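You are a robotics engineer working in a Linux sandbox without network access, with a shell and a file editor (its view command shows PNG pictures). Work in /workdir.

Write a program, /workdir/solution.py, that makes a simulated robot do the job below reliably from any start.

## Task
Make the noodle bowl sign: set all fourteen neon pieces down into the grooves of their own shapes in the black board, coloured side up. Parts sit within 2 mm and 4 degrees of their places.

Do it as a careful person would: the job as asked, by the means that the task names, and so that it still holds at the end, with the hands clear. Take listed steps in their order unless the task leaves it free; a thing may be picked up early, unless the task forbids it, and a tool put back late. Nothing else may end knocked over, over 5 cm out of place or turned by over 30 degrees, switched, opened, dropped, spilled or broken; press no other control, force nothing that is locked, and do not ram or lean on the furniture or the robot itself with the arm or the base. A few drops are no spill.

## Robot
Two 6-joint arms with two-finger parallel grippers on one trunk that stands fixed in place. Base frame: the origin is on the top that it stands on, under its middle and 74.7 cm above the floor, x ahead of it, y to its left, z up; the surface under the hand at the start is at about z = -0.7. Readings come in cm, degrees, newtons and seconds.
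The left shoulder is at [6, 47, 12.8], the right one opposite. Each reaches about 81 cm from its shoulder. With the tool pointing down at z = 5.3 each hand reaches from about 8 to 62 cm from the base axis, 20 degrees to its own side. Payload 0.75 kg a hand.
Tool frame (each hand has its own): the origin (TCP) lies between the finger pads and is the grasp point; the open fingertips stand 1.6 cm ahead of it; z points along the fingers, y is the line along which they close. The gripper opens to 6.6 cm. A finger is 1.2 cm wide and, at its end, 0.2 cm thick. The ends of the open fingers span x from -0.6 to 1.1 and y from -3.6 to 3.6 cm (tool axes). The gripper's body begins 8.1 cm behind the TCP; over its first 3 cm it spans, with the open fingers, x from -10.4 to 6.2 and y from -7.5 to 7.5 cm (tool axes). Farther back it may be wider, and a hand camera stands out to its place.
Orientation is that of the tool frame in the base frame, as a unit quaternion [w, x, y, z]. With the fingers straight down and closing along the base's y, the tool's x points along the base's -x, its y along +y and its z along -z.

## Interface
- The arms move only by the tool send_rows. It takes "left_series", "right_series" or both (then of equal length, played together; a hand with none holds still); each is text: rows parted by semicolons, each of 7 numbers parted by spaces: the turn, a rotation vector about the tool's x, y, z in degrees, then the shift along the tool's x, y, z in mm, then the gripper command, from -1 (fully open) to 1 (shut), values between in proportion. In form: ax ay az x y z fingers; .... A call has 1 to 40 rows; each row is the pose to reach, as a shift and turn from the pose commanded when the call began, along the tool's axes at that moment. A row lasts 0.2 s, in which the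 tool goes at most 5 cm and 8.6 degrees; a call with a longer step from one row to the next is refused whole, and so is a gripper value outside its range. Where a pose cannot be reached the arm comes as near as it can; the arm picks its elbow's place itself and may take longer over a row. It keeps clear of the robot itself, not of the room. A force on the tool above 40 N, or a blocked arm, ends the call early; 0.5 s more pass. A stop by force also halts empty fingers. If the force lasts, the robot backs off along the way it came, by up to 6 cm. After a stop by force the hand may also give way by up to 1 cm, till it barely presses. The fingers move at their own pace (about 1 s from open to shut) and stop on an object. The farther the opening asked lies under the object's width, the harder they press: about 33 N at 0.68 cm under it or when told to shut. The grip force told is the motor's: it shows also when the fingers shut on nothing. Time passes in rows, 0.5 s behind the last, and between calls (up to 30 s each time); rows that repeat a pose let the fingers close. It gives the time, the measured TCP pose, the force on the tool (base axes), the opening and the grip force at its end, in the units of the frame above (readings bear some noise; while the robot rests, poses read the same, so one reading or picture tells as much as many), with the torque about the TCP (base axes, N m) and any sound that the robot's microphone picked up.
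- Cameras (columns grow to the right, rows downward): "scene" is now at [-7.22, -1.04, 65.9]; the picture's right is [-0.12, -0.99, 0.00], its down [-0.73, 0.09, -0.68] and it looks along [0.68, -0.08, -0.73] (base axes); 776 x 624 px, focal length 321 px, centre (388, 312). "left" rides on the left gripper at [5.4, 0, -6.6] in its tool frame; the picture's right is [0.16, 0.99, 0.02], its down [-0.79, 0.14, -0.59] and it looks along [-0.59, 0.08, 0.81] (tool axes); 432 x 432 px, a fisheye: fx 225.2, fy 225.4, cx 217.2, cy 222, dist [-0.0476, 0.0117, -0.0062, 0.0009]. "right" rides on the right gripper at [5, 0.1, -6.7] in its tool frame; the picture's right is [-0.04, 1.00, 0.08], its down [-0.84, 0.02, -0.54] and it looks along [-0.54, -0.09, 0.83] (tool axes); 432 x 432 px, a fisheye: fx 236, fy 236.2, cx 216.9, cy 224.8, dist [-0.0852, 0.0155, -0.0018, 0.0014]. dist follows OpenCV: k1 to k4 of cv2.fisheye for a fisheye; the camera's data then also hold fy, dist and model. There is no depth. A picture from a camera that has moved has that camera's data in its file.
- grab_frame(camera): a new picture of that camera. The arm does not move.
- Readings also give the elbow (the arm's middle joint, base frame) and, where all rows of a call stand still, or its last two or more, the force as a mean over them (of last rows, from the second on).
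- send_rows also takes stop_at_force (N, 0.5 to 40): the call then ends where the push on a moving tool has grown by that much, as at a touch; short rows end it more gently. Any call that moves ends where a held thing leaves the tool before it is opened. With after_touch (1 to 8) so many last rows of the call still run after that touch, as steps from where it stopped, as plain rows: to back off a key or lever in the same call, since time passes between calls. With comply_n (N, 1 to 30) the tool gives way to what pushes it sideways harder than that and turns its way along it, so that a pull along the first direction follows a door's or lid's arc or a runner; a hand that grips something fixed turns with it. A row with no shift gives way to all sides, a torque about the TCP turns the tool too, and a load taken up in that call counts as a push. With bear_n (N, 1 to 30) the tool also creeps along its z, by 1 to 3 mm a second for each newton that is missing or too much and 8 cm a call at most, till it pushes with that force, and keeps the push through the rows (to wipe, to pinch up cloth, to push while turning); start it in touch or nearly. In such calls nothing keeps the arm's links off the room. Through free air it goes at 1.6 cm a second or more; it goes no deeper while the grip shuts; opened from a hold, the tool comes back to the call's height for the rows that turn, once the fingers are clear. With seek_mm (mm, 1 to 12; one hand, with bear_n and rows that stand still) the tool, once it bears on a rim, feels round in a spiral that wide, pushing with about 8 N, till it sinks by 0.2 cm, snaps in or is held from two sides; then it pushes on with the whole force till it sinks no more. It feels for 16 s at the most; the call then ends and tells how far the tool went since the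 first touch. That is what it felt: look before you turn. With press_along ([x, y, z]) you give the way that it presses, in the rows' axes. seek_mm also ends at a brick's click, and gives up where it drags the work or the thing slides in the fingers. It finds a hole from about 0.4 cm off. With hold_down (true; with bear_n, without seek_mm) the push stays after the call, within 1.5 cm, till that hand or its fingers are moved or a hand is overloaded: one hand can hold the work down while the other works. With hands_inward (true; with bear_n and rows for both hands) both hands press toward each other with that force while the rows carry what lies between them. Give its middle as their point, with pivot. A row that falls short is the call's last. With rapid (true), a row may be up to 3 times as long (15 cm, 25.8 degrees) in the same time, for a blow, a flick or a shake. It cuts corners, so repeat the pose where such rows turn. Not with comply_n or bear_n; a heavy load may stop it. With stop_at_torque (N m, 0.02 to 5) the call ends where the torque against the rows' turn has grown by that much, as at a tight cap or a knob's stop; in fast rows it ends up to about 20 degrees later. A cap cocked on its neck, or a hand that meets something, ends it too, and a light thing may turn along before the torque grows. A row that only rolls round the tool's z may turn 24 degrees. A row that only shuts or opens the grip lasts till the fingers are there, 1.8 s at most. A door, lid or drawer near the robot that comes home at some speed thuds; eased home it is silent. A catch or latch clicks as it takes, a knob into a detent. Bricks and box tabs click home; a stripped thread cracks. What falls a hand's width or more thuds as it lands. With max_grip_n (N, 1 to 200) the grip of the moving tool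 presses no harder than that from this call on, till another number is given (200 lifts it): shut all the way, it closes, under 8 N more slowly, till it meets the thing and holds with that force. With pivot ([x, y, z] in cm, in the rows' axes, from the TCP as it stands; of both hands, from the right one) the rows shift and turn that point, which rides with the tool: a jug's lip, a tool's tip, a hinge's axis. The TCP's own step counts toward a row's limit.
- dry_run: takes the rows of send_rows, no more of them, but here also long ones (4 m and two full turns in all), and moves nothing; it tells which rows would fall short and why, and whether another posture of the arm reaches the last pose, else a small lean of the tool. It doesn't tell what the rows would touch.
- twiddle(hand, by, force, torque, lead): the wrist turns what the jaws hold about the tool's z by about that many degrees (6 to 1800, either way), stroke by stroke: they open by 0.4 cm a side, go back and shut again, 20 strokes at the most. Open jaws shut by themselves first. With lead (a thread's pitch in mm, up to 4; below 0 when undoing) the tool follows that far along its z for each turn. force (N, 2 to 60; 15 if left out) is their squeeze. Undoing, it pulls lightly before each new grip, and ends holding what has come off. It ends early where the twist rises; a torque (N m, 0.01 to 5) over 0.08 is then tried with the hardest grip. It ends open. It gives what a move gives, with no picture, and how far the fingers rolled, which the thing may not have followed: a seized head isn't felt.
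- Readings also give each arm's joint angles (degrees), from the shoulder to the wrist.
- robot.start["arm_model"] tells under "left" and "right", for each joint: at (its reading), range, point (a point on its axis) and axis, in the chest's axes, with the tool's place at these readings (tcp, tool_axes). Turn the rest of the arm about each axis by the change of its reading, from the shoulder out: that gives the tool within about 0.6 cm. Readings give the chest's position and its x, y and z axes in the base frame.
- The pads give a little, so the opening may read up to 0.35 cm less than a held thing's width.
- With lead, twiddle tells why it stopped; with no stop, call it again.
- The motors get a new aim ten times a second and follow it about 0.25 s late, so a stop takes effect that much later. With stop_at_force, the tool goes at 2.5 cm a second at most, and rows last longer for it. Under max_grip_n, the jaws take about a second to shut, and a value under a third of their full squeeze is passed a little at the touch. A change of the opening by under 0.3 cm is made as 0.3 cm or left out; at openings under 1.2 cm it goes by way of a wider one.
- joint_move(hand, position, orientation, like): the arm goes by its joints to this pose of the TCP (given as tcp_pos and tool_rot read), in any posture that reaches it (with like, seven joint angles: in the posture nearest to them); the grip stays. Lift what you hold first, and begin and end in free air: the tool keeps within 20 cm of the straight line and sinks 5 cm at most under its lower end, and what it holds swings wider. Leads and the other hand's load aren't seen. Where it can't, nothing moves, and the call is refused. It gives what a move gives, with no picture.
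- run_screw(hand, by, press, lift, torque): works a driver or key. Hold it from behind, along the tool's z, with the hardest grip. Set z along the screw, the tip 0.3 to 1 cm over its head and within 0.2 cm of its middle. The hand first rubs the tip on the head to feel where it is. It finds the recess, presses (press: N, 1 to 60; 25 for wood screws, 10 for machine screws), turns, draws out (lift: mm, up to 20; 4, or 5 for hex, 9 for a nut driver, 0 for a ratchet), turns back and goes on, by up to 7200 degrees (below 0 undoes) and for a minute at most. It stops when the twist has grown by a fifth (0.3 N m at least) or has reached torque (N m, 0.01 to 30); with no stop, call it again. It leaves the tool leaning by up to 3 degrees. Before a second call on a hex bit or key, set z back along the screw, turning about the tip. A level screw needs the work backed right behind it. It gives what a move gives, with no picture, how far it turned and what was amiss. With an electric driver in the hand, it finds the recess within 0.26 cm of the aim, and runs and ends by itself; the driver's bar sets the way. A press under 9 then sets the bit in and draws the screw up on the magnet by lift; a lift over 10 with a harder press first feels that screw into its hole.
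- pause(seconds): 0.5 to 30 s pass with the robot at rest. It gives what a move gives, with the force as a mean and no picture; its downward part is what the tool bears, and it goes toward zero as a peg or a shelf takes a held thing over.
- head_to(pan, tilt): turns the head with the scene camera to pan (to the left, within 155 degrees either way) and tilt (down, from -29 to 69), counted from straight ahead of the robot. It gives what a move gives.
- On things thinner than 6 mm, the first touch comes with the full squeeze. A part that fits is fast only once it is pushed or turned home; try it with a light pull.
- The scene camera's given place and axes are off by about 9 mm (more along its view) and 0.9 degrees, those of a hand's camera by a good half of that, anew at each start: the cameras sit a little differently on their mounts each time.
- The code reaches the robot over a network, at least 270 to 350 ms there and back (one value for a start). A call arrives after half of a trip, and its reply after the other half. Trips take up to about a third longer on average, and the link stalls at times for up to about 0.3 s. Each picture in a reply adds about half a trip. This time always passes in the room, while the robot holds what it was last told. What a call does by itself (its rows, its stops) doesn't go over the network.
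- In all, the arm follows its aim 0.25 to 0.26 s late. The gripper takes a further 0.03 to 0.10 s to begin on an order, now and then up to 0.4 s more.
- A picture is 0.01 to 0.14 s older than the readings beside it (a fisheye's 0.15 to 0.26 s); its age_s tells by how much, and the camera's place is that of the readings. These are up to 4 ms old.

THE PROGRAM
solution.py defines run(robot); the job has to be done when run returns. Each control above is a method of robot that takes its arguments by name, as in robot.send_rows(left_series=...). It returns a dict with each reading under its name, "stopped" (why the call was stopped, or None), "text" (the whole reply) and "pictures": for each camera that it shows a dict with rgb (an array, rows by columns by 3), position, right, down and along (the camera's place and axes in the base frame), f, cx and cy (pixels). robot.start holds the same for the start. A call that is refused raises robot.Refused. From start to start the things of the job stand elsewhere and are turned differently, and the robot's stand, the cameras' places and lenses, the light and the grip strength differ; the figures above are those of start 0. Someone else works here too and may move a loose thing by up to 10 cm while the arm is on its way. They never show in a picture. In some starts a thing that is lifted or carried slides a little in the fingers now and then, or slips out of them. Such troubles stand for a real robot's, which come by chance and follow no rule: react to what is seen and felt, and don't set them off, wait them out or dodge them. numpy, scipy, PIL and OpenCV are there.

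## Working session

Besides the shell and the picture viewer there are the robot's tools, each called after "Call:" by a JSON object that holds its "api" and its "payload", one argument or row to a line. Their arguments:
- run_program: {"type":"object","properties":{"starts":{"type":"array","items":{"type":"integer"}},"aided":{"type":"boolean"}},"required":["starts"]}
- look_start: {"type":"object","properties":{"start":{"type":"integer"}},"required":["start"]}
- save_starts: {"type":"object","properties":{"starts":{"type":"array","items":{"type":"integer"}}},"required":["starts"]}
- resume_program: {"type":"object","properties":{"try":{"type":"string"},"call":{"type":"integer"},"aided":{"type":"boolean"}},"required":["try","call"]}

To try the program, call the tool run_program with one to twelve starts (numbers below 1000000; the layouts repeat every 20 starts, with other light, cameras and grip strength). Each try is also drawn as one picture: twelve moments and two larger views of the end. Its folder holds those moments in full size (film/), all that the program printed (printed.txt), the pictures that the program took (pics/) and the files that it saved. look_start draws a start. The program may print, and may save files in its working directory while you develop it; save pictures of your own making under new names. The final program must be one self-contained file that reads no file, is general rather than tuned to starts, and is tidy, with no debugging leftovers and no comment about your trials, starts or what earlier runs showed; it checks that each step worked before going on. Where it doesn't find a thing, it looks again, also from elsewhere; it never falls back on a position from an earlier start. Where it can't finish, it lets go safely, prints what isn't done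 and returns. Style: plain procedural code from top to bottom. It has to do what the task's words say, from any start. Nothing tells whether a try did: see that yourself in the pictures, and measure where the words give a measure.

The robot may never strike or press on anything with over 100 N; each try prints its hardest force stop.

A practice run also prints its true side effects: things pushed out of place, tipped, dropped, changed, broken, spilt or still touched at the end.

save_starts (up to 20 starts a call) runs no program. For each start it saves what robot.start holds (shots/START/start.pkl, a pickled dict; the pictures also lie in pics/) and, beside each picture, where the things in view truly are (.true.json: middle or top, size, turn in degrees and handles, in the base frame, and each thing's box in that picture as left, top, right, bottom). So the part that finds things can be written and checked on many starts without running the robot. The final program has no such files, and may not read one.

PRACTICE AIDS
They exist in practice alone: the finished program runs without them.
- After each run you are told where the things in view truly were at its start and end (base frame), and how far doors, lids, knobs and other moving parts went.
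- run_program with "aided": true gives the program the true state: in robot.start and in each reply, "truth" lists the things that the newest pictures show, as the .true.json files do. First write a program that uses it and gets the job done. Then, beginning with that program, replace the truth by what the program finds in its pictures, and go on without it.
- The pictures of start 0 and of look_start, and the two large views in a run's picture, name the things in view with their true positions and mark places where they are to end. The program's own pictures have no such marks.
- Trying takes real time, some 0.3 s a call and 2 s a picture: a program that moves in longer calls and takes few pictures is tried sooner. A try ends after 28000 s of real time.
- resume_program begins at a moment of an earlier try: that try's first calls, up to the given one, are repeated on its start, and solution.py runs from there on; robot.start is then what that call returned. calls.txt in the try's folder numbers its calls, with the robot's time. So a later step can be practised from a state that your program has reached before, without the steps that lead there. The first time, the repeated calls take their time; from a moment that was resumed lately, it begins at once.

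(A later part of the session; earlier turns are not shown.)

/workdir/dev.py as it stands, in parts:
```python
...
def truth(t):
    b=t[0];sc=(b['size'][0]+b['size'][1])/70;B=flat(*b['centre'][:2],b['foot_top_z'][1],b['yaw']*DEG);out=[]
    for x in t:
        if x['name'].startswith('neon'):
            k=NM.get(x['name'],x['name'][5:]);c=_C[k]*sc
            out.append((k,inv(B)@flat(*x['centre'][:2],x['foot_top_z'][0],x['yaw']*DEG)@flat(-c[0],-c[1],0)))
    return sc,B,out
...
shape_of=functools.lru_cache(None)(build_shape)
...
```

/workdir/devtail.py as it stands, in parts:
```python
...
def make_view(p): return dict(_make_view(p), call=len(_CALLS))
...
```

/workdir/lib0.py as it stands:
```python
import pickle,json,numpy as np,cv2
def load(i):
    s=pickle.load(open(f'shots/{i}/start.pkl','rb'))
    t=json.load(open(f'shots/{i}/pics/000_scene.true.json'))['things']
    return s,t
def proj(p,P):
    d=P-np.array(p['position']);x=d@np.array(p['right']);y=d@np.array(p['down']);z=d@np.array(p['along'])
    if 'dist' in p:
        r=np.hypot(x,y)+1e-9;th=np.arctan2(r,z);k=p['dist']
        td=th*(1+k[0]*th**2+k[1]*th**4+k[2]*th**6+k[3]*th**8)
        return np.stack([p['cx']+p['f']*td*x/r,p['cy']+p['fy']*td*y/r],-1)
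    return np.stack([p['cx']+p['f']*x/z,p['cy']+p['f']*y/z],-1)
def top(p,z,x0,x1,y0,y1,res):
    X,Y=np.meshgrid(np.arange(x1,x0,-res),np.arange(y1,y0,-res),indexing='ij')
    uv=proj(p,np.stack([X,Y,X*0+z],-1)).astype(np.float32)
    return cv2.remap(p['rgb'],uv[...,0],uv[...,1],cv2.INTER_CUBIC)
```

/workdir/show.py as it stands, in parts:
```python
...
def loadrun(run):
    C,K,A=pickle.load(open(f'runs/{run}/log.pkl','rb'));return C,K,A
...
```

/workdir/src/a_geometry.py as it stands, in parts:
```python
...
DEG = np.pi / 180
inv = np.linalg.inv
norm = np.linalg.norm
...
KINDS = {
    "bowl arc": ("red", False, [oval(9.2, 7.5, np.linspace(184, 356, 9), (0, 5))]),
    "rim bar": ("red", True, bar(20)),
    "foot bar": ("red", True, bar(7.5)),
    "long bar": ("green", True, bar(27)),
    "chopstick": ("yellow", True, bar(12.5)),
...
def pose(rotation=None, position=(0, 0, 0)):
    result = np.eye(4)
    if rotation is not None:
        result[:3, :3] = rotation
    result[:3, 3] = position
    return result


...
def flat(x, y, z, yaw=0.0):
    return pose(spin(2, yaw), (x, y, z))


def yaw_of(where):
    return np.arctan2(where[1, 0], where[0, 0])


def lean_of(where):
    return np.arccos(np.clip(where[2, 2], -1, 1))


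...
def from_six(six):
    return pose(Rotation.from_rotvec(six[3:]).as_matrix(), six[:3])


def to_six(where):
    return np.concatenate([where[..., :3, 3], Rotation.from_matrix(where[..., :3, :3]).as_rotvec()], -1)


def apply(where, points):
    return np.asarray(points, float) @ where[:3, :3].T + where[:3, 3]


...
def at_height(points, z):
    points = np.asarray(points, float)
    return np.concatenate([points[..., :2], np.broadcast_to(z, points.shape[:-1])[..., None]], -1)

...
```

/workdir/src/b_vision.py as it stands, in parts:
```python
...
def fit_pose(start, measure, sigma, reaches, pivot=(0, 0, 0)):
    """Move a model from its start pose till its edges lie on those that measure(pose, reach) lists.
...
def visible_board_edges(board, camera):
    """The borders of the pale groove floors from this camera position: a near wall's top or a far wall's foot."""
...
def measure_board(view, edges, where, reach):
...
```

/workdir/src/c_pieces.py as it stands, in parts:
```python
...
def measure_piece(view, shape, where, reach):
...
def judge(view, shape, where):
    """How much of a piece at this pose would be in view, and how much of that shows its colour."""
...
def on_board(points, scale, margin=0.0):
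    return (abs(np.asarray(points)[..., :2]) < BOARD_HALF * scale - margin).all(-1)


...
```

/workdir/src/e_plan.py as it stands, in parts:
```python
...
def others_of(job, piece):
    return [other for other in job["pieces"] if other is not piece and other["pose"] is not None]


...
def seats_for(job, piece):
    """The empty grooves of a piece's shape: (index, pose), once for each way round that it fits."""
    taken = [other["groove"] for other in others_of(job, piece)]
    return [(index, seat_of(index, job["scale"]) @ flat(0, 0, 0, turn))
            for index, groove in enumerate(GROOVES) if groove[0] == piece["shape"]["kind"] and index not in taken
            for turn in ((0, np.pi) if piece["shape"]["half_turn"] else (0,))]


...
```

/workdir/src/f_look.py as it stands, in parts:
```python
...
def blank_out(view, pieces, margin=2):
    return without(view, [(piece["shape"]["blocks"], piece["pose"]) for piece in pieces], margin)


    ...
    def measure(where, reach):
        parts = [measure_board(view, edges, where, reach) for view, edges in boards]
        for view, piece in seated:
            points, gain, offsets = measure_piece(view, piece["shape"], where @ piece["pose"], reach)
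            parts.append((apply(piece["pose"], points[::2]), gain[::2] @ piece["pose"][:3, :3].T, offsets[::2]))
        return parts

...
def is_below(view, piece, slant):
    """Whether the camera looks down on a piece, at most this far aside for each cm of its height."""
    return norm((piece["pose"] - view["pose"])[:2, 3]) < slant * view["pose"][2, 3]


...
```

```bash
cd /workdir && ls && cat dev.py ed.py ev.py show.py calls.py lint.py && ls runs 2>/dev/null | tail -30
```

```text
__pycache__
an1.py
an2.py
an3.py
an4.py
an5.py
an6.py
an_col.py
an_j.py
an_keep.py
an_map.py
an_prof.py
an_slide.py
avg.py
ba.pkl
ba.py
calls.py
dev.py
devtail.py
ed.py
ev.py
exp_head.py
lib0.py
lint.py
mk.sh
mkset.py
pics
poses.pkl
runs
sets
shots
show.py
solution.py
src
src_v1
start0
t_board.py
t_cal.py
t_col.py
t_conf.py
t_held.py
t_pc.py
t_plan.py
t_search.py
t_var.py
t_white.py
v
views0.pkl
x_map.py
import glob,pickle,time,sys
exec(''.join(open(f).read()+'\n' for f in sorted(glob.glob('/workdir/src/*.py'))))
from lib0 import load
np.set_printoptions(linewidth=200,suppress=True,precision=2)
NM={'neon chopstick bar':'chopstick','neon letter p':'letter P','neon letter h':'letter H','neon letter o':'letter O'}
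_C={k:(lambda so:(so.min(0)+so.max(0))/2)(build_shape(k,1)['sole']) for k in KINDS}
def truth(t):
    b=t[0];sc=(b['size'][0]+b['size'][1])/70;B=flat(*b['centre'][:2],b['foot_top_z'][1],b['yaw']*DEG);out=[]
    for x in t:
        if x['name'].startswith('neon'):
            k=NM.get(x['name'],x['name'][5:]);c=_C[k]*sc
            out.append((k,inv(B)@flat(*x['centre'][:2],x['foot_top_z'][0],x['yaw']*DEG)@flat(-c[0],-c[1],0)))
    return sc,B,out
def six(T): return to_six(T)*[10,10,10,1/DEG,1/DEG,1/DEG]
def overlay(view,items=(),board=None,k=2,reach=3):
    im=view['rgb'].copy();im[view['free']==0]=im[view['free']==0]*.8+[0,0,50]
    im=cv2.resize(np.clip(im,0,255).astype(np.uint8),None,fx=k,fy=k,interpolation=cv2.INTER_CUBIC)
    def dots(px,off):
        for p,o in zip(px,off):
            cv2.circle(im,tuple(np.round(((p+.5)*k-.5)*8).astype(int)),6,(0,255,255) if abs(o)<.8 else (255,0,255) if np.isfinite(o) else (0,0,255),-1,cv2.LINE_AA,3)
    for sh,T in items:
        p,g,o=measure_piece(view,sh,T,reach);dots(pixels_of(view,apply(T,p)),o)
    if board:
        p,g,o=measure_board(view,visible_board_edges(board,view['pose'][:3,3]),np.eye(4),reach);dots(pixels_of(view,p),o)
    return im
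def sheet(ims,n,name='v/m.png'):
    ims=list(ims)
    while len(ims)%n: ims.append(ims[0]*0)
    cv2.imwrite(name,np.vstack([np.hstack(ims[i:i+n]) for i in range(0,len(ims),n)])[...,::-1])
def setview(e):
    v=make_view(dict(e['pic'],rgb=cv2.imdecode(e['pic']['rgb'],1)));v.update(pose=e['pose'],white=e['white'],free=np.unpackbits(e['free']).reshape(432,432));return v
import functools
shape_of=functools.lru_cache(None)(build_shape)
LAST=[]
def note(*a): pass
def keep(*a): pass
def sub(f,a,b):
    f='/workdir/src/'+f;s=open(f).read();assert s.count(a)==1,(f,a,s.count(a));open(f,'w').write(s.replace(a,b))
def cut(f,a,b,new):
    f='/workdir/src/'+f;s=open(f).read();i=s.index(a);j=s.index(b,i+1) if b else len(s);open(f,'w').write(s[:i]+new+s[j:])
"""Compact report of runs: end truth against the seats, and notable notes."""
from show import *
import re
from dev import _C
def score(t,sc):
    b=dict([x for x in t if 'board' in x['name']][0]);best=None
    for dy in np.arange(-.5,.51,.1):
        B=flat(*b['centre'][:2],b['centre'][2]+.6*sc,(b['yaw']+dy)*DEG);E=[]
        for x in t:
            if x['name'].startswith('neon'):
                k=NM.get(x['name'],x['name'][5:]);o=[]
                for i,g in enumerate(GROOVES):
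                    if g[0]==k:
                        S=B@seat_of(i,sc);d=np.array(x['centre'])-apply(S,_C[k]*sc+[0,0,.96*sc]);m=180 if KINDS[k][1] else 360
                        o.append((norm(d[:2])*10,d[2]*10,abs((x['yaw']-yaw_of(S)/DEG+m/2)%m-m/2),x.get('tilt',0),k))
                E.append(min(o))
        c=sum(min(e[0],3)**2 for e in E)
        if not best or c<best[0]: best=c,E
    E=best[1];a=np.array([e[:4] for e in E])
    return 'n %d xy %.1f z %.1f..%.1f yaw %.1f tilt %d '%(len(E),a[:,0].max(),a[:,1].min(),a[:,1].max(),a[:,2].max(),a[:,3].max())+str([e for e in E if e[0]>2 or e[1]>1.6 or e[2]>3 or e[3]>1])
if __name__=='__main__':
  for d in sorted(sum((glob.glob(f'runs/{a}*') for a in sys.argv[1:]),[]),key=lambda d:(d[:9],int(d.split('start')[1]))):
    N=open(d+'/notes.txt').read().splitlines();C,K,A=loadrun(d[5:])
    print('#',d[5:],'moves',sum('=====' in l for l in N),'wiggles',sum('WIGGLE' in l for l in N),'unconf',sum('UNCONF' in l for l in N),'checks',sum(' check ' in l for l in N),'calls',len(C),score(C[-1][2]['truth'],K[0]['scale']) if 'pic' in C[-1][2] and 'truth' in C[-1][2] else '')
    cur='';n=0
    for l in N:
        if '=====' in l: cur=l.split('===== ')[1].split(' [')[0]
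        if re.search('FAIL|STOPPED|REFUSED|Error|LOST|NOT |SEARCH (?!14)',l):
            n+=1
            if n<25: print('   ',cur,'::',l.replace('send_rows stopped ','')[:100])
from dev import *
def loadrun(run):
    C,K,A=pickle.load(open(f'runs/{run}/log.pkl','rb'));return C,K,A
def picof(C,i):
    p=dict(C[i][2]['pic']);p['rgb']=cv2.imdecode(p['rgb'],1);return p
def viewof(C,kv):
    v=make_view(picof(C,kv['call']-1));sh=v['free'].shape;v.update(kv);v['free']=np.unpackbits(v['free'])[:sh[0]*sh[1]].reshape(sh);return v
if __name__=='__main__':
    C,K,A=loadrun(sys.argv[1]);ims=[];n=len(sys.argv)-2;z=1.8 if n<=2 else 1.2 if n<=6 else 1
    for c in map(int,sys.argv[2:]):
        while 'pic' not in C[c-1][2]: c-=1
        ks=[(k,kv) for k in K for kv in k['views'] if kv['call']==c]
        if ks:
            ims.append(overlay(viewof(C,ks[0][1]),[(shape_of(k['kind'],k['scale']),k['fit']['pose'] if k['fit'] else k['pose']) for k,_ in ks if k['kind']],k=z))
        else: ims.append(cv2.resize(picof(C,c-1)['rgb'],None,fx=z,fy=z,interpolation=cv2.INTER_CUBIC))
        cv2.putText(ims[-1],str(c),(5,25),0,.8,(255,255,0),2)
    sheet(ims,min(n,2 if n<=2 else 3 if z>1 else 4))
from show import *
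C,K,A=loadrun(sys.argv[1])
for i in range(int(sys.argv[2])-1,int(sys.argv[3])):
    n,kw,r=C[i]
    if n=='grab_frame': continue
    h='left' if 'left_series' in kw or kw.get('hand')=='left' else 'right'
    extra=[l for l in r['text'].splitlines() if not l.startswith(('left_','right_','time','chest','head','truth'))]
    print(i+1,n[:4],len(kw.get(h+'_series','').split(';')),'t',r['time'],r[h+'_tcp_pos'],'F',r[h+'_contact_force'],'w',r[h+'_gripper_width'],np.round(r[h+'_joint angles']).astype(int).tolist(),' | '.join(extra)[:330])
import ast,builtins,sys
src=open('solution.py').read();t=ast.parse(src)
names={n.id for n in ast.walk(t) if isinstance(n,ast.Name) and isinstance(n.ctx,ast.Load)}
top=set()
for n in t.body:
    if isinstance(n,(ast.FunctionDef,ast.ClassDef)): top.add(n.name)
    elif isinstance(n,ast.Assign): top|={x.id for tt in n.targets for x in ast.walk(tt) if isinstance(x,ast.Name)}
    elif isinstance(n,(ast.Import,ast.ImportFrom)): top|={a.asname or a.name for a in n.names}
print('unused',top-names-{'run'})
for f in t.body:
    if isinstance(f,ast.FunctionDef):
        st={x.id for x in ast.walk(f) if isinstance(x,ast.Name) and isinstance(x.ctx,ast.Store)}|{a.arg for a in ast.walk(f) if isinstance(a,ast.arg)}|{x.name for x in ast.walk(f) if isinstance(x,(ast.FunctionDef,ast.ExceptHandler)) and x is not f and x.name}
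        ld={x.id for x in ast.walk(f) if isinstance(x,ast.Name) and isinstance(x.ctx,ast.Load)}
        u=ld-st-top-set(dir(builtins));v=st-ld-{'_'};w=st&top
        if u or v or w: print(f.name,'undefined',u,'unused',v,'shadows',w)
print('long',[i+1 for i,l in enumerate(src.splitlines()) if len(l)>120])
002_start1
003_start0
004_start0
004_start7
006_start0
006_start1
007_start0
007_start1
008_start13
008_start19
008_start2
008_start3
008_start5
008_start6
008_start7
008_start9
009_start13
009_start19
009_start5
009_start6
009_start7
009_start9
010_start0
```

```bash
cd /workdir && nproc && cat > /tmp/a.py <<'E'
import sys; sys.path.insert(0,'/workdir')
from show import *
C,K,A=loadrun('009_start5')
print(len(C),len(K))
import collections
print(collections.Counter(k['tag'] for k in K))
k=[k for k in K if k['tag']=='piece'][50]
print(k['call'],k['kind'])
for x in C[k['call']-1][2]['truth'][:5]: print(x)
E
python3 /tmp/a.py; cat t_var.py | head -60
```

```text
2
707 365
Counter({'piece': 222, 'look': 74, 'held': 36, 'close': 18, 'found': 15})
122 steam wave
{'name': 'grooved sign board', 'centre': [36.4, 8.9, -0.2], 'size': [39.6, 33.3, 1.3], 'yaw': -84.0, 'tilt': 0, 'foot_top_z': [-0.8, 0.5]}
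{'name': 'neon bowl arc', 'centre': [47.3, 43.7, 0.6], 'size': [20.3, 8.1, 2.0], 'yaw': 100.0, 'tilt': 0, 'foot_top_z': [-0.4, 1.6]}
{'name': 'neon rim bar', 'centre': [45.6, -28.9, 0.6], 'size': [20.8, 1.3, 2.0], 'yaw': -168.0, 'tilt': 0, 'foot_top_z': [-0.4, 1.6]}
{'name': 'neon foot bar', 'centre': [25.9, 43.8, 0.6], 'size': [7.8, 1.3, 2.0], 'yaw': 88.0, 'tilt': 0, 'foot_top_z': [-0.4, 1.6]}
{'name': 'neon zigzag', 'centre': [39.4, 42.0, 0.6], 'size': [9.7, 2.4, 2.0], 'yaw': 90.0, 'tilt': 0, 'foot_top_z': [-0.4, 1.6]}
import dev
from dev import *
cv2.setNumThreads(1)
def mk(var):
    def measure_piece(view, shape, where, reach):
        points, along, face, other = shape["edges"].transpose(1, 0, 2)
        sight = (inv(where) @ view["pose"])[:3, 3] - points
        outline = (sight * face).sum(1) * (sight * other).sum(1) < 0
        pixels, normals, gain = project_edges(view, where, points[outline], along[outline], (face + other)[outline])
        usable = is_set(view["free"], pixels) & ~is_set(silhouette(view, shape["blocks"], where), pixels + 2.5 * normals)
        if not usable.any():
            return np.zeros((0, 3)), np.zeros((0, 3)), np.zeros(0)
        raw=cross_cuts(view["rgb"], pixels[usable], normals[usable], reach)
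        cuts = balance(raw, view["white"])
        pure, like = purity(cuts, shape["colour"]), likeness(cuts, shape["colour"])
        src = cuts if var[0]=='b' else raw/view['white']
        change = src[:, 3:-5] - src[:, 5:-3]
        if shape["colour"] == "white":
            slope = change[..., 2] if var[1] in 'st' else change.mean(2)
        else:
            pure = pure * (0.6 + 0.4 * like)
            slope = change.std(2) if var[1]=='s' else norm(change,axis=2) if var[1]=='n' else np.hypot(change.std(2),.4*change.mean(2)) if var[1]=='m' else change@np.cos((COLOURS[shape['colour']][0] - np.array([0, 120, 240], np.float32)) * DEG)
        merit = (pure[:, 2:-6] - pure[:, 6:-2]) * np.maximum(like[:, :-8], like[:, 2:-6])
        return points[outline][usable], gain[usable], locate_steps(slope, merit, reach, 0.025)
    return measure_piece
VARS=sys.argv[1:]
def one(f):
    rng=np.random.default_rng(0);out=[]
    for e in pickle.load(open(f,'rb'))[::2]:
        if e['opening']<1: continue
        v=setview(e);c=v['pose'][:3,3]
        job={'pieces':[dict(shape=shape_of(k,e['scale']),pose=T,tilt=t) for k,T,t in e['P']]}
        for p in job['pieces']:
            T=p['pose'];sh=p['shape']
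            if p['tilt']>2 or norm((T[:3,3]-c)[:2])>1.1*c[2]: continue
            seated=on_board(T[:3,3],e['scale']) and T[2,3]<-.3
            cv=clear_view(job,v,p)
            if judge(cv,sh,T)[0]<.6: continue
            T0=T@flat(*rng.normal(0,.12,2),rng.normal(0,.1),rng.normal(0,.1)/sh['radius'])
            for var in VARS:
                dev.measure_piece=mk(var)
                fit=fit_piece([cv],sh,T0,(0.6,0.6,0.25,2*DEG,2*DEG,8*DEG),(14,10,8,6,4,3,2,2))
                d=apply(fit['pose'],sh['spine']).mean(0)-apply(T,sh['spine']).mean(0)
                out.append((var,sh['colour'],fit['share'],norm(d[:2]),d[2],seated,e['run'],e['call'],sh['kind'],round(c[2])))
    return out
from multiprocessing import Pool
with Pool(2) as p: R=sum(p.map(one,sorted(glob.glob('sets/*.pkl'))),[])
for col in sorted({r[1] for r in R}):
  for var in VARS:
    X=[r for r in R if r[1]==col and r[0]==var];a=np.array([r[2:6] for r in X]);s=a[:,3]>0
    print(col,var,len(a),'share',np.percentile(a[~s,0],[0,1,5,50]),np.percentile(a[s,0],[0,1,5,50]),'xy',np.percentile(a[~s,1],[50,90]),'z',np.percentile(a[~s,2],[5,50,95]),np.percentile(a[s,2],[5,50,95]))
```

```bash
cd /workdir && cat > mkpairs.py <<'E'
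from show import *
import os
for run in sys.argv[1:]:
    C,K,A=loadrun(run);out=[];board=None;tr={}
    for i,c in enumerate(C):
        t=c[2].get('truth')
        if t and 'pic' in c[2]:
            b=[x for x in t if 'board' in x['name']]
            if b: board=b[0]
            if board: tr[i+1]=[board]+[x for x in t if x['name'].startswith('neon')]
    for k in K:
        if k['tag']!='piece': continue
        t=tr[k['views'][-1]['call']];sc,B,P=truth(t)
        cand=[(norm((T-k['pose'])[:2,3]),T,x['tilt']) for (kind,T),x in zip(P,t[1:]) if kind==k['kind']]
        if not cand: continue
        d,T,tilt=min(cand,key=lambda c:c[0])
        if d>1.5: continue
        out.append(dict(run=run,call=k['call'],kind=k['kind'],scale=k['scale'],pose=k['pose'],true=T,tilt=tilt,views=[dict(kv,pic=C[kv['call']-1][2]['pic']) for kv in k['views']]))
    pickle.dump(out,open(f'pairs/{run}.pkl','wb'));print(run,len(out))
E
mkdir -p pairs; python3 mkpairs.py 009_start5 009_start19 009_start9 009_start13 009_start6 009_start7
cat > t_pair.py <<'E'
import dev
from dev import *
cv2.setNumThreads(1)
def pview(kv):
    v=make_view(dict(kv['pic'],rgb=cv2.imdecode(kv['pic']['rgb'],1)));v.update(kv);v['free']=np.unpackbits(v['free']).reshape(432,432);return v
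def fit_pose2(start, measure, sigma, reaches, pivot, swell):
    where, about = start, pose(position=pivot)
    prior = np.diag(1 / np.square([*sigma,swell]))
    sw=0
    for reach in reaches:
        points, gain, offsets = (np.concatenate(part) for part in zip(*measure(where, reach)))
        seen = np.isfinite(offsets)
        rows, found = np.hstack([gain, np.cross(points - pivot, gain),np.ones((len(gain),1))])[seen], offsets[seen]
        so_far = np.append(to_six(inv(start @ about) @ where @ about),0)
        step = np.zeros(7);step[6]=sw
        for width in np.linspace(0.6, 0.2, 4) * reach:
            weights = 1 / (1 + ((found - rows @ step) / width) ** 2) ** 2 / (0.5 * reach) ** 2
            certainty = (rows.T * weights) @ rows
            step = np.linalg.solve(certainty + prior, rows.T @ (weights * found) - prior @ so_far)
        where = where @ about @ from_six(step[:6]) @ inv(about);sw=step[6]
    hits = int((abs(found - rows @ step) < 0.4 * reach).sum())
    return {"pose": where, "count": len(offsets), "hits": hits, "share": hits / max(len(offsets), 1),"swell":sw}
def variant(var,views,sh,T):
    roll=8*DEG;swell=1e-3;reaches=(14, 10, 8, 6, 4, 3, 2, 2)
    if 'r' in var and sh['straight']: roll=.5*DEG
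    if 'R' in var and sh['kind'] not in ('bowl arc','letter P','letter H','letter O','accent hook'): roll=.5*DEG
    if 's' in var: swell=.5
    if '3' in var: reaches=(14,10,8,6,4,3,3,3)
    sig=[0.6,0.6,0.6,roll,8*DEG,8*DEG]
    if sh['kind']=='steam wave': sig[3],sig[4]=sig[4],sig[3]
    return fit_pose2(T,lambda w,r:[measure_piece(v,sh,w,r) for v in views],sig,reaches,(0,0,1),swell)
VARS=sys.argv[1:]
def one(f):
    out=[]
    for e in pickle.load(open(f,'rb')):
        if e['tilt']>1: continue
        views=[pview(kv) for kv in e['views']];sh=shape_of(e['kind'],e['scale']);T=e['true']
        if sh['half_turn'] and (T[:3,0]@e['pose'][:3,0])<0: T=T@flat(0,0,0,np.pi)
        seated=bool(on_board(T[:3,3],e['scale']) and T[2,3]<-.4)
        if seated: T=e['pose'] if abs(e['pose'][2,3]+.6*e['scale'])<1e-6 else flat(*T[:2,3],-.6*e['scale'],yaw_of(T))
        ridge=at_height(sh['spine'],1.4*e['scale'])
        for var in VARS:
            fit=variant(var,views,sh,e['pose']);off=10*(apply(fit['pose'],ridge)-apply(T,ridge))
            out.append(dict(var=var,kind=e['kind'],run=e['run'],call=e['call'],seated=seated,xy=norm(off[:,:2],axis=1).max(),zmax=off[:,2].max(),zmean=off[:,2].mean(),zptp=np.ptp(off[:,2]),lean=lean_of(fit['pose'])/DEG,share=fit['share'],swell=fit['swell'],h=views[0]['pose'][2,3]))
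    return out
if __name__=='__main__':
    from multiprocessing import Pool
    with Pool(2) as p: R=sum(p.map(one,sorted(glob.glob('pairs/*.pkl'))),[])
    pickle.dump(R,open('/tmp/R.pkl','wb'))
    np.set_printoptions(precision=1,floatmode='fixed')
    for kind in KINDS:
        for var in VARS:
            X=[r for r in R if r['kind']==kind and r['var']==var and r['seated']]
            g=lambda k,q: np.percentile([r[k] for r in X],q)
            print(f'{kind:12s}{var:4s}',len(X),'xy',g('xy',[50,95,100]),'zmax',g('zmax',[0,5,50,95,100]),'zmean',g('zmean',[0,50,100]),'ptp',g('zptp',[50,100]),'lean',g('lean',[50,100]),'sw',g('swell',[5,50,95]),'sh %.2f'%g('share',0))
E
time python3 t_pair.py a r rs Rs
```

```text
009_start5 210
009_start19 190
009_start9 91
009_start13 110
009_start6 171
009_start7 97
bowl arc    a    36 xy [1.2 2.8 3.3] zmax [-0.2  0.2  1.8  4.0  6.6] zmean [-0.7  1.2  5.7] ptp [1.9 6.3] lean [1.0 3.6] sw [-0.0 -0.0  0.0] sh 0.81
bowl arc    r    36 xy [1.2 2.8 3.3] zmax [-0.2  0.2  1.8  4.0  6.6] zmean [-0.7  1.2  5.7] ptp [1.9 6.3] lean [1.0 3.6] sw [-0.0 -0.0  0.0] sh 0.81
bowl arc    rs   36 xy [1.1 2.2 3.4] zmax [-0.0  0.7  2.8  4.6  5.3] zmean [-0.4  2.1  3.6] ptp [1.9 6.0] lean [1.2 4.5] sw [-0.3 -0.2  0.0] sh 0.85
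bowl arc    Rs   36 xy [1.1 2.2 3.4] zmax [-0.0  0.7  2.8  4.6  5.3] zmean [-0.4  2.1  3.6] ptp [1.9 6.0] lean [1.2 4.5] sw [-0.3 -0.2  0.0] sh 0.85
rim bar     a    18 xy [0.7 1.2 1.4] zmax [-0.5 -0.3  0.7  2.3  2.5] zmean [-0.6  0.4  2.2] ptp [0.6 2.2] lean [3.1 8.5] sw [-0.0 -0.0  0.0] sh 0.78
rim bar     r    18 xy [0.8 1.5 1.5] zmax [-0.5 -0.4  0.5  2.7  2.7] zmean [-0.7  0.1  2.4] ptp [0.7 2.7] lean [0.3 0.8] sw [-0.0 -0.0  0.0] sh 0.77
rim bar     rs   18 xy [0.8 1.2 1.6] zmax [-0.3 -0.1  0.9  4.1  4.2] zmean [-0.4  0.4  4.0] ptp [0.7 1.8] lean [0.3 0.8] sw [-0.4 -0.1  0.1] sh 0.86
rim bar     Rs   18 xy [0.8 1.2 1.6] zmax [-0.3 -0.1  0.9  4.1  4.2] zmean [-0.4  0.4  4.0] ptp [0.7 1.8] lean [0.3 0.8] sw [-0.4 -0.1  0.1] sh 0.86
foot bar    a    48 xy [1.0 2.8 4.1] zmax [-4.1 -3.3  1.3  3.1  4.5] zmean [-5.1  0.9  2.5] ptp [0.6 4.4] lean [ 3.6 12.7] sw [-0.0 -0.0  0.0] sh 0.71
foot bar    r    48 xy [1.0 4.0 4.5] zmax [-5.1 -4.1  1.1  3.1  4.7] zmean [-6.6  0.8  2.3] ptp [0.7 5.3] lean [ 0.7 12.9] sw [-0.0 -0.0  0.0] sh 0.55
foot bar    rs   48 xy [0.9 2.8 4.4] zmax [-4.3 -1.7  1.8  3.8  6.3] zmean [-5.3  1.6  4.3] ptp [0.5 4.8] lean [ 0.5 12.9] sw [-0.5 -0.2  0.1] sh 0.75
foot bar    Rs   48 xy [0.9 2.8 4.4] zmax [-4.3 -1.7  1.8  3.8  6.3] zmean [-5.3  1.6  4.3] ptp [0.5 4.8] lean [ 0.5 12.9] sw [-0.5 -0.2  0.1] sh 0.75
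long bar    a    32 xy [1.0 2.3 2.3] zmax [-0.9 -0.6  0.8  4.6  6.9] zmean [-3.6  0.3  4.3] ptp [1.2 7.1] lean [ 4.7 18.7] sw [-0.0 -0.0  0.0] sh 0.72
long bar    r    32 xy [ 1.0  3.8 13.0] zmax [-4.5 -1.5  0.5  6.3  6.9] zmean [-14.2  -0.1   4.2] ptp [ 0.8 40.3] lean [ 0.3 18.7] sw [-0.0 -0.0 -0.0] sh 0.61
long bar    rs   32 xy [1.1 2.6 2.9] zmax [-0.4 -0.4  1.7  7.2  8.8] zmean [-0.5  0.8  6.5] ptp [0.8 6.0] lean [ 0.2 18.9] sw [-0.6 -0.3 -0.0] sh 0.77
long bar    Rs   32 xy [1.1 2.6 2.9] zmax [-0.4 -0.4  1.7  7.2  8.8] zmean [-0.5  0.8  6.5] ptp [0.8 6.0] lean [ 0.2 18.9] sw [-0.6 -0.3 -0.0] sh 0.77
chopstick   a    71 xy [1.0 2.4 4.9] zmax [-3.0 -0.5  1.0  6.1  7.7] zmean [-3.9  0.6  5.8] ptp [0.8 6.9] lean [ 3.2 14.2] sw [-0.0 -0.0  0.0] sh 0.72
chopstick   r    71 xy [1.0 2.9 6.5] zmax [-3.1 -0.6  1.1  7.6 11.9] zmean [-3.9  0.7  8.6] ptp [0.9 9.7] lean [ 0.5 14.1] sw [-0.0 -0.0  0.0] sh 0.59
chopstick   rs   71 xy [0.9 2.0 2.7] zmax [-3.1 -0.5  1.6  4.8  9.4] zmean [-3.9  1.1  7.1] ptp [0.8 6.6] lean [ 0.4 14.1] sw [-0.6 -0.1  0.3] sh 0.77
chopstick   Rs   71 xy [0.9 2.0 2.7] zmax [-3.1 -0.5  1.6  4.8  9.4] zmean [-3.9  1.1  7.1] ptp [0.8 6.6] lean [ 0.4 14.1] sw [-0.6 -0.1  0.3] sh 0.77
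zigzag      a    53 xy [1.0 3.7 7.3] zmax [-6.8 -3.7  0.8  3.2  3.7] zmean [-7.1  0.1  1.8] ptp [1.4 6.8] lean [ 3.9 14.4] sw [-0.0 -0.0 -0.0] sh 0.64
zigzag      r    53 xy [1.0 3.7 7.3] zmax [-6.8 -3.7  0.8  3.2  3.7] zmean [-7.1  0.1  1.8] ptp [1.4 6.8] lean [ 3.9 14.4] sw [-0.0 -0.0 -0.0] sh 0.64
zigzag      rs   53 xy [1.0 2.4 4.1] zmax [-4.6 -1.3  1.6  5.3  5.8] zmean [-4.7  1.1  4.3] ptp [1.1 4.1] lean [ 1.7 10.9] sw [-0.6 -0.3 -0.0] sh 0.67
zigzag      Rs   53 xy [1.1 2.2 4.1] zmax [-4.6 -1.1  1.6  4.7  5.1] zmean [-4.7  1.0  4.1] ptp [1.1 4.6] lean [ 0.7 14.3] sw [-0.6 -0.3 -0.0] sh 0.67
steam wave  a    95 xy [1.0 2.0 2.4] zmax [-0.9 -0.6  1.4  3.1  5.9] zmean [-1.5  1.0  4.2] ptp [0.7 3.3] lean [1.2 4.6] sw [-0.0  0.0  0.0] sh 0.94
steam wave  r    95 xy [1.0 2.0 2.4] zmax [-0.9 -0.6  1.4  3.1  5.9] zmean [-1.5  1.0  4.2] ptp [0.7 3.3] lean [1.2 4.6] sw [-0.0  0.0  0.0] sh 0.94
steam wave  rs   95 xy [1.0 2.0 2.4] zmax [-0.9 -0.7  1.2  2.5  4.6] zmean [-1.5  0.9  3.4] ptp [0.7 2.7] lean [1.1 4.4] sw [-0.1  0.0  0.2] sh 0.95
steam wave  Rs   95 xy [1.0 1.9 2.4] zmax [-1.0 -0.8  1.2  2.4  4.6] zmean [-1.5  0.8  3.5] ptp [0.6 2.5] lean [0.5 2.3] sw [-0.1  0.0  0.2] sh 0.93
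letter P    a    18 xy [0.6 1.5 2.2] zmax [-0.1  0.4  1.3  2.8  2.8] zmean [-0.3  0.8  2.6] ptp [0.8 1.9] lean [0.8 1.9] sw [-0.0  0.0  0.0] sh 0.84
letter P    r    18 xy [0.6 1.5 2.2] zmax [-0.1  0.4  1.3  2.8  2.8] zmean [-0.3  0.8  2.6] ptp [0.8 1.9] lean [0.8 1.9] sw [-0.0  0.0  0.0] sh 0.84
letter P    rs   18 xy [0.7 1.3 1.9] zmax [-0.1  0.4  1.4  2.7  2.9] zmean [-0.2  0.8  2.0] ptp [0.7 2.1] lean [0.8 1.9] sw [-0.3  0.0  0.2] sh 0.86
letter P    Rs   18 xy [0.7 1.3 1.9] zmax [-0.1  0.4  1.4  2.7  2.9] zmean [-0.2  0.8  2.0] ptp [0.7 2.1] lean [0.8 1.9] sw [-0.3  0.0  0.2] sh 0.86
letter H    a    52 xy [0.9 1.9 2.2] zmax [-0.7  0.3  1.4  3.1  4.1] zmean [-1.3  1.1  2.7] ptp [0.8 2.8] lean [0.7 2.3] sw [-0.0  0.0  0.0] sh 0.80
letter H    r    52 xy [0.9 1.9 2.2] zmax [-0.7  0.3  1.4  3.1  4.1] zmean [-1.3  1.1  2.7] ptp [0.8 2.8] lean [0.7 2.3] sw [-0.0  0.0  0.0] sh 0.80
letter H    rs   52 xy [0.9 1.7 2.0] zmax [-0.7  0.0  1.5  3.0  4.3] zmean [-1.0  1.1  3.4] ptp [0.8 2.8] lean [0.6 2.1] sw [-0.3  0.0  0.2] sh 0.85
letter H    Rs   52 xy [0.9 1.7 2.0] zmax [-0.7  0.0  1.5  3.0  4.3] zmean [-1.0  1.1  3.4] ptp [0.8 2.8] lean [0.6 2.1] sw [-0.3  0.0  0.2] sh 0.85
letter O    a    14 xy [0.6 1.4 1.4] zmax [-0.1  0.2  1.1  2.7  3.3] zmean [-0.2  0.8  2.4] ptp [0.7 1.7] lean [0.6 1.6] sw [-0.0  0.0  0.0] sh 0.84
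letter O    r    14 xy [0.6 1.4 1.4] zmax [-0.1  0.2  1.1  2.7  3.3] zmean [-0.2  0.8  2.4] ptp [0.7 1.7] lean [0.6 1.6] sw [-0.0  0.0  0.0] sh 0.84
letter O    rs   14 xy [0.6 1.5 1.5] zmax [0.1 0.2 1.0 2.7 2.9] zmean [-0.2  0.8  2.2] ptp [0.6 1.9] lean [0.5 2.0] sw [-0.2  0.0  0.3] sh 0.85
letter O    Rs   14 xy [0.6 1.5 1.5] zmax [0.1 0.2 1.0 2.7 2.9] zmean [-0.2  0.8  2.2] ptp [0.6 1.9] lean [0.5 2.0] sw [-0.2  0.0  0.3] sh 0.85
accent hook a    61 xy [0.8 1.9 4.0] zmax [-2.6 -0.2  1.4  3.1  4.4] zmean [-3.0  0.9  4.1] ptp [0.8 2.7] lean [2.2 7.2] sw [-0.0 -0.0  0.0] sh 0.66
accent hook r    61 xy [0.8 1.9 4.0] zmax [-2.6 -0.2  1.4  3.1  4.4] zmean [-3.0  0.9  4.1] ptp [0.8 2.7] lean [2.2 7.2] sw [-0.0 -0.0  0.0] sh 0.66
accent hook rs   61 xy [0.7 1.8 4.4] zmax [-3.1 -0.1  1.8  2.9  5.8] zmean [-3.5  1.3  5.1] ptp [0.6 2.4] lean [1.6 6.5] sw [-0.3 -0.1  0.2] sh 0.67
accent hook Rs   61 xy [0.7 1.8 4.4] zmax [-3.1 -0.1  1.8  2.9  5.8] zmean [-3.5  1.3  5.1] ptp [0.6 2.4] lean [1.6 6.5] sw [-0.3 -0.1  0.2] sh 0.67
real	0m40.354s
user	1m16.721s
sys	0m0.821s
```

```bash
cd /workdir && cat > mkpairs.py <<'E'
from show import *
import os
for run in sys.argv[1:]:
    C,K,A=loadrun(run);out=[];board=None;tr={}
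    for i,c in enumerate(C):
        t=c[2].get('truth')
        if t and 'pic' in c[2]:
            b=[x for x in t if 'board' in x['name']]
            if b: board=b[0]
            if board: tr[i+1]=[board]+[x for x in t if x['name'].startswith('neon')]
    for k in K:
        if k['tag']!='look': continue
        t=tr[k['views'][-1]['call']];sc,B,P=truth(t)
        out.append(dict(run=run,call=k['call'],scale=k['scale'],others=k['others'],base=k['base'],true=[(kind,T,x['tilt']) for (kind,T),x in zip(P,t[1:])],views=[dict(kv,pic=C[kv['call']-1][2]['pic']) for kv in k['views']]))
    pickle.dump(out,open(f'pairs/{run}.pkl','wb'));print(run,len(out))
E
python3 mkpairs.py 009_start5 009_start19 009_start9 009_start13 009_start6 009_start7
cat > t_pair2.py <<'E'
from t_pair import *
board_of=functools.lru_cache(None)(build_board)
def jobof(e):
    return dict(scale=e['scale'],board=board_of(e['scale']),base=e['base'],arms=[],pieces=[dict(shape=shape_of(k,e['scale']),pose=T,groove=g,checked=False) for k,T,g in e['others']])
def fit_sign2(job, views,sigma,reaches,pivot,skip=None):
    known = others_of(job, None)
    boards = [(blank_out(view, known, 7), visible_board_edges(job["board"], view["pose"][:3, 3])) for view in views]
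    seated = [(blank_out(view, others_of(job, piece)), piece) for view in views for piece in known
              if piece["groove"] is not None and is_below(view, piece, 1.6)]
    def measure(where, reach):
        parts = [measure_board(view, edges, where, reach) for view, edges in boards]
        for view, piece in seated:
            points, gain, offsets = measure_piece(view, piece["shape"], where @ piece["pose"], reach)
            parts.append((apply(piece["pose"], points[::2]), gain[::2] @ piece["pose"][:3, :3].T, offsets[::2]))
        return parts
    return fit_pose(np.eye(4), measure, sigma, reaches,pivot)
def one(f):
    out=[]
    for e in pickle.load(open(f,'rb')):
        if not on_board(e['views'][0]['pose'][:3,3],e['scale'],-6): continue
        job=jobof(e);raw=[pview(kv) for kv in e['views']];reg=[];mv=[]
        for v in raw:
            fit=fit_sign2(job,[v],np.repeat([.1,.3*DEG],3),(6,4,3,2),v['pose'][:3,3]);reg.append(dict(v,pose=inv(fit['pose'])@v['pose']));mv.append((fit['hits'],fit['share']))
        for p in others_of(job,None):
            sh=p['shape'];cand=[(norm((T-p['pose'])[:2,3]),T,t) for k,T,t in e['true'] if k==sh['kind']]
            if not cand: continue
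            d,T,tilt=min(cand,key=lambda c:c[0])
            if d>1.5 or not on_board(T[:3,3],e['scale']): continue
            if sh['half_turn'] and (T[:3,0]@p['pose'][:3,0])<0: T=T@flat(0,0,0,np.pi)
            seated=bool(T[2,3]<-.4 and tilt<=1)
            if seated: T=min((s for g,s in seats_for(dict(job,pieces=[]),p)),key=lambda s:norm(s-T))
            ridge=at_height(sh['spine'],1.4*e['scale'])
            for var in VARS:
                views=[blank_out(v,others_of(job,p)) for v in (reg if 'g' in var else raw)]
                seen=[judge(v,sh,p['pose'])[0] for v in views]
                if min(seen)<.6 or not any(is_below(v,p,.9) for v in views): continue
                fit=variant(var,views,sh,p['pose']);off=10*(apply(fit['pose'],ridge)-apply(T,ridge))
                out.append(dict(var=var,kind=sh['kind'],run=e['run'],call=e['call'],seated=seated,first=p['groove'] is None,seen=min(seen),xy=norm(off[:,:2],axis=1).max(),zmax=off[:,2].max(),zmean=off[:,2].mean(),zptp=np.ptp(off[:,2]),lean=lean_of(fit['pose'])/DEG,share=fit['share'],swell=fit['swell'],h=views[0]['pose'][2,3],mv=mv,slant=min(norm((v['pose']-T)[:2,3])/v['pose'][2,3] for v in views)))
    return out
if __name__=='__main__':
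    from multiprocessing import Pool
    with Pool(2) as p: R=sum(p.map(one,sorted(glob.glob('pairs/*.pkl'))),[])
    pickle.dump(R,open('/tmp/R.pkl','wb'))
    np.set_printoptions(precision=1,floatmode='fixed')
    for first in (True,False):
      for kinds in (['bowl arc'],['rim bar','long bar'],['foot bar','chopstick'],['zigzag'],['steam wave'],['letter P','letter H','letter O','accent hook']):
        for var in VARS:
            X=[r for r in R if r['kind'] in kinds and r['var']==var and r['seated'] and r['first']==first]
            g=lambda k,q: np.percentile([r[k] for r in X],q)
            print(int(first),f'{kinds[0]:11s}{var:4s}',len(X),'xy',g('xy',[50,95,100]),'zmax',g('zmax',[0,5,50,95,100]),'zmean',g('zmean',[0,50,100]),'ptp',g('zptp',[50,100]),'lean',g('lean',[50,100]))
E
time python3 t_pair2.py a g gs
```

```text
009_start5 74
009_start19 76
009_start9 33
009_start13 40
009_start6 50
009_start7 42
1 bowl arc   a    11 xy [0.9 1.5 1.6] zmax [1.2 1.3 2.4 4.3 4.9] zmean [0.7 1.9 2.9] ptp [2.2 4.0] lean [1.2 3.5]
1 bowl arc   g    11 xy [0.9 1.3 1.3] zmax [0.9 1.0 2.2 3.6 3.8] zmean [0.5 1.3 2.9] ptp [1.7 5.5] lean [1.1 3.0]
1 bowl arc   gs   11 xy [0.8 1.4 1.4] zmax [1.3 1.6 2.9 3.6 3.7] zmean [0.6 2.4 2.8] ptp [1.9 2.8] lean [1.1 1.9]
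1 rim bar    a    16 xy [0.9 3.5 3.8] zmax [-0.9 -0.4  1.3  6.7  6.9] zmean [-1.1  1.1  4.3] ptp [0.6 7.0] lean [ 6.3 18.7]
1 rim bar    g    16 xy [1.0 3.3 4.0] zmax [-0.8  0.1  1.5  7.4  7.6] zmean [-1.0  1.4  4.8] ptp [0.4 6.5] lean [ 6.7 18.9]
1 rim bar    gs   16 xy [1.0 3.4 4.6] zmax [-0.8  0.2  4.2 10.1 11.7] zmean [-1.0  3.6  7.9] ptp [1.0 7.6] lean [ 3.5 29.6]
1 foot bar   a    32 xy [0.9 2.7 4.3] zmax [-3.9  0.2  1.3  5.1  6.8] zmean [-5.1  1.3  3.6] ptp [0.5 6.9] lean [ 4.0 14.2]
1 foot bar   g    32 xy [1.0 3.7 4.4] zmax [-3.5 -0.1  1.6  7.0  7.5] zmean [-4.3  1.4  5.6] ptp [0.5 6.6] lean [ 3.6 13.9]
1 foot bar   gs   32 xy [0.9 3.7 5.2] zmax [-5.4  0.2  2.5  6.4  7.1] zmean [-6.1  2.3  6.4] ptp [0.4 6.7] lean [ 2.2 13.1]
1 zigzag     a    11 xy [0.8 3.9 4.6] zmax [-4.7 -4.3  1.0  2.4  2.5] zmean [-4.8  0.8  1.4] ptp [0.8 2.5] lean [ 1.5 11.7]
1 zigzag     g    11 xy [0.7 2.6 2.8] zmax [-3.9 -2.2  1.2  1.9  2.0] zmean [-4.2  0.7  1.4] ptp [0.8 2.1] lean [ 2.2 11.1]
1 zigzag     gs   11 xy [0.8 1.1 1.1] zmax [0.8 0.9 1.6 4.0 5.1] zmean [0.4 1.3 3.4] ptp [0.9 3.0] lean [ 1.2 10.5]
1 steam wave a    20 xy [0.6 1.1 1.2] zmax [0.7 0.9 1.5 3.4 5.9] zmean [-0.0  1.1  4.2] ptp [0.7 3.3] lean [1.5 4.6]
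1 steam wave g    20 xy [0.6 1.1 1.2] zmax [0.1 0.4 1.7 3.1 5.4] zmean [-0.0  1.4  3.8] ptp [0.6 3.2] lean [1.0 4.6]
1 steam wave gs   20 xy [0.6 1.1 1.2] zmax [-0.4  0.3  1.7  2.9  4.2] zmean [-0.5  1.4  3.0] ptp [0.6 2.5] lean [1.1 3.7]
1 letter P   a    30 xy [0.7 1.2 1.5] zmax [0.2 0.6 1.4 2.7 3.3] zmean [-0.5  1.1  2.4] ptp [0.8 2.1] lean [1.0 3.4]
1 letter P   g    30 xy [0.7 1.3 1.9] zmax [0.2 0.5 1.5 2.8 3.9] zmean [-0.7  1.1  2.6] ptp [0.8 2.7] lean [1.0 2.8]
1 letter P   gs   30 xy [0.7 1.2 1.9] zmax [0.5 0.5 1.5 2.5 3.9] zmean [-0.0  1.2  2.5] ptp [0.6 2.7] lean [0.8 2.0]
0 bowl arc   a    22 xy [1.0 1.8 2.0] zmax [-0.2 -0.1  1.5  2.9  3.7] zmean [-0.7  0.8  2.3] ptp [1.9 6.3] lean [1.0 3.6]
0 bowl arc   g    22 xy [0.8 1.6 1.8] zmax [-1.0  0.0  1.1  2.0  2.4] zmean [-1.3  0.5  1.7] ptp [1.7 4.3] lean [0.8 2.4]
0 bowl arc   gs   22 xy [0.7 1.2 1.4] zmax [0.3 0.5 1.7 3.1 3.3] zmean [-0.4  1.2  2.6] ptp [1.7 3.5] lean [0.9 2.2]
0 rim bar    a    34 xy [0.9 1.8 2.3] zmax [-0.6 -0.5  0.6  2.3  2.9] zmean [-3.6  0.0  1.3] ptp [0.9 7.1] lean [ 3.7 14.5]
0 rim bar    g    34 xy [0.9 1.9 2.2] zmax [-0.8 -0.5  0.5  1.4  2.3] zmean [-3.3 -0.1  1.2] ptp [0.7 8.2] lean [ 3.2 15.3]
0 rim bar    gs   34 xy [0.8 1.8 2.3] zmax [-0.7 -0.6  0.6  3.3  3.5] zmean [-1.0  0.1  2.7] ptp [0.8 8.3] lean [ 2.8 10.5]
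0 foot bar   a    80 xy [0.9 2.6 4.9] zmax [-4.1 -2.4  0.9  4.6  7.7] zmean [-4.3  0.3  5.8] ptp [0.7 5.1] lean [ 2.9 12.4]
0 foot bar   g    80 xy [0.8 2.3 6.8] zmax [-2.9 -0.8  0.7  3.8  9.5] zmean [-3.4  0.3  5.9] ptp [0.9 7.3] lean [ 2.8 12.7]
0 foot bar   gs   80 xy [0.7 1.8 4.3] zmax [-3.4 -0.9  0.9  3.8  6.4] zmean [-3.8  0.5  5.9] ptp [0.7 5.6] lean [ 2.5 10.0]
0 zigzag     a    40 xy [0.9 2.5 7.3] zmax [-6.8 -2.4  0.8  3.3  3.7] zmean [-7.1  0.1  1.8] ptp [1.5 6.8] lean [ 4.1 14.4]
0 zigzag     g    40 xy [0.8 2.6 6.7] zmax [-6.3 -3.1  0.5  2.7  2.9] zmean [-6.3 -0.1  1.4] ptp [1.6 5.8] lean [ 3.7 14.3]
0 zigzag     gs   40 xy [0.8 1.5 2.9] zmax [-0.7 -0.4  1.4  4.7  4.7] zmean [-1.0  0.9  3.7] ptp [1.0 3.6] lean [ 2.0 10.2]
0 steam wave a    72 xy [0.9 2.0 2.3] zmax [-0.9 -0.7  1.2  3.0  4.0] zmean [-1.5  0.9  3.1] ptp [0.7 2.6] lean [1.2 3.4]
0 steam wave g    71 xy [0.9 2.1 2.7] zmax [-1.7 -0.3  1.1  2.5  3.2] zmean [-1.8  0.7  2.5] ptp [0.8 2.7] lean [1.1 3.5]
0 steam wave gs   71 xy [0.9 2.2 2.7] zmax [-1.5 -0.8  0.7  2.2  3.5] zmean [-1.7  0.3  2.4] ptp [0.6 2.5] lean [1.1 3.3]
0 letter P   a    113 xy [0.6 1.9 4.0] zmax [-2.6 -0.2  1.3  3.1  4.4] zmean [-3.0  0.9  4.1] ptp [0.8 2.8] lean [1.0 7.2]
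0 letter P   g    114 xy [0.6 1.9 3.2] zmax [-1.9 -0.3  1.2  3.4  4.7] zmean [-2.2  0.8  4.2] ptp [0.8 3.5] lean [1.0 5.8]
0 letter P   gs   114 xy [0.6 1.9 3.5] zmax [-1.6 -0.3  1.1  3.3  6.0] zmean [-2.2  0.7  5.4] ptp [0.7 3.1] lean [0.8 5.6]
real	0m36.129s
user	1m9.284s
sys	0m0.324s
```

```bash
cd /workdir && python3 - <<'E'
import pickle,numpy as np
R=pickle.load(open('/tmp/R.pkl','rb'))
for r in R:
    if r['var']=='a' and (not r['seated'] or r['zmax']>3.5 or r['xy']>2.8 or r['lean']>12) and r['first']:
        print(r['run'][4:],r['call'],r['kind'],'S' if r['seated'] else '-',' '.join('%s %.1f'%(k,r[k]) for k in ('xy','zmax','zmean','lean','h','slant')),'sh %.2f seen %.2f'%(r['share'],r['seen']))
E
```

```text
start13 88 accent hook - xy 0.8 zmax 1.7 zmean 1.3 lean 2.4 h 15.6 slant 0.1 sh 0.89 seen 1.00
start13 93 accent hook - xy 1.1 zmax 1.2 zmean 1.0 lean 1.0 h 15.5 slant 0.4 sh 0.92 seen 1.00
start19 199 zigzag S xy 4.6 zmax -4.7 zmean -4.8 lean 0.6 h 17.5 slant 0.2 sh 0.67 seen 1.00
start19 452 chopstick - xy 0.9 zmax 2.8 zmean 2.1 lean 2.3 h 19.7 slant 0.2 sh 0.82 seen 1.00
start19 482 chopstick - xy 0.8 zmax 2.2 zmean 1.8 lean 2.4 h 19.5 slant 0.2 sh 0.73 seen 1.00
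start19 578 zigzag S xy 3.1 zmax -1.5 zmean -2.7 lean 11.7 h 26.0 slant 0.5 sh 0.68 seen 0.72
start19 677 letter O - xy 2.1 zmax 4.3 zmean 2.2 lean 4.9 h 19.6 slant 0.2 sh 0.85 seen 0.65
start19 682 letter O - xy 1.5 zmax 2.6 zmean 2.0 lean 1.2 h 18.2 slant 0.3 sh 0.84 seen 1.00
start5 147 chopstick - xy 1.2 zmax 2.5 zmean 2.2 lean 0.7 h 20.4 slant 0.3 sh 0.94 seen 1.00
start5 152 chopstick - xy 1.3 zmax 2.6 zmean 2.3 lean 0.4 h 20.3 slant 0.3 sh 0.88 seen 1.00
start5 174 chopstick S xy 1.0 zmax 3.5 zmean 2.7 lean 1.8 h 19.9 slant 0.3 sh 0.83 seen 1.00
start5 208 chopstick - xy 1.4 zmax 1.9 zmean 1.7 lean 0.6 h 20.5 slant 0.3 sh 0.92 seen 1.00
start5 213 chopstick - xy 1.3 zmax 3.5 zmean 3.2 lean 0.5 h 20.1 slant 0.3 sh 0.88 seen 1.00
start5 294 steam wave S xy 0.4 zmax 5.9 zmean 4.2 lean 3.6 h 25.2 slant 0.2 sh 0.99 seen 1.00
start5 413 bowl arc S xy 0.9 zmax 3.7 zmean 2.9 lean 1.1 h 24.0 slant 0.3 sh 0.98 seen 1.00
start5 421 bowl arc S xy 1.2 zmax 3.6 zmean 2.9 lean 1.2 h 24.2 slant 0.3 sh 0.96 seen 1.00
start5 445 chopstick S xy 1.9 zmax 6.0 zmean 2.6 lean 6.6 h 24.5 slant 0.6 sh 0.92 seen 1.00
start5 508 long bar S xy 0.9 zmax 1.0 zmean 0.3 lean 18.7 h 27.2 slant 0.1 sh 0.74 seen 0.81
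start5 583 bowl arc S xy 1.1 zmax 4.9 zmean 2.8 lean 1.2 h 23.8 slant 0.1 sh 0.94 seen 0.71
start5 583 rim bar - xy 1.5 zmax 1.6 zmean 1.5 lean 2.0 h 23.8 slant 0.3 sh 0.86 seen 1.00
start5 583 chopstick S xy 2.9 zmax 1.9 zmean 1.4 lean 13.6 h 23.8 slant 0.8 sh 0.83 seen 1.00
start5 583 chopstick S xy 2.6 zmax 4.4 zmean 2.6 lean 14.2 h 23.8 slant 0.9 sh 0.89 seen 1.00
start5 605 chopstick S xy 2.6 zmax 6.8 zmean 3.6 lean 4.2 h 23.8 slant 0.5 sh 0.95 seen 0.72
start6 405 long bar S xy 3.3 zmax 6.9 zmean 4.3 lean 7.8 h 26.5 slant 0.3 sh 0.97 seen 1.00
start6 411 long bar S xy 3.8 zmax 6.6 zmean 3.1 lean 8.9 h 26.5 slant 0.2 sh 0.77 seen 1.00
start6 439 zigzag S xy 2.8 zmax -3.7 zmean -4.0 lean 1.2 h 26.8 slant 0.4 sh 0.78 seen 1.00
start6 439 foot bar S xy 4.3 zmax -3.9 zmean -5.1 lean 12.7 h 26.8 slant 0.6 sh 0.96 seen 1.00
start7 86 letter P - xy 0.4 zmax 0.8 zmean 0.7 lean 0.4 h 18.3 slant 0.3 sh 0.90 seen 1.00
start7 91 letter P - xy 0.6 zmax 2.6 zmean 2.0 lean 1.2 h 16.1 slant 0.4 sh 0.89 seen 1.00
start7 107 letter P - xy 0.7 zmax 1.7 zmean 1.6 lean 0.2 h 15.4 slant 0.4 sh 0.90 seen 1.00
start7 111 letter P - xy 0.7 zmax 2.1 zmean 1.8 lean 0.5 h 16.1 slant 0.4 sh 0.87 seen 1.00
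start7 160 foot bar - xy 0.6 zmax 1.8 zmean 1.8 lean 1.8 h 16.3 slant 0.3 sh 0.89 seen 1.00
start7 165 foot bar - xy 0.5 zmax 1.6 zmean 1.4 lean 1.3 h 17.4 slant 0.3 sh 0.91 seen 1.00
start7 216 accent hook - xy 0.5 zmax 1.8 zmean 1.5 lean 1.6 h 14.4 slant 0.4 sh 0.89 seen 1.00
start7 221 accent hook - xy 0.6 zmax 1.3 zmean 1.2 lean 0.7 h 14.2 slant 0.5 sh 0.96 seen 1.00
```

```bash
cd /workdir && python3 show.py 009_start6 403 405 409 411 437 439
```

```text
(no output)
```

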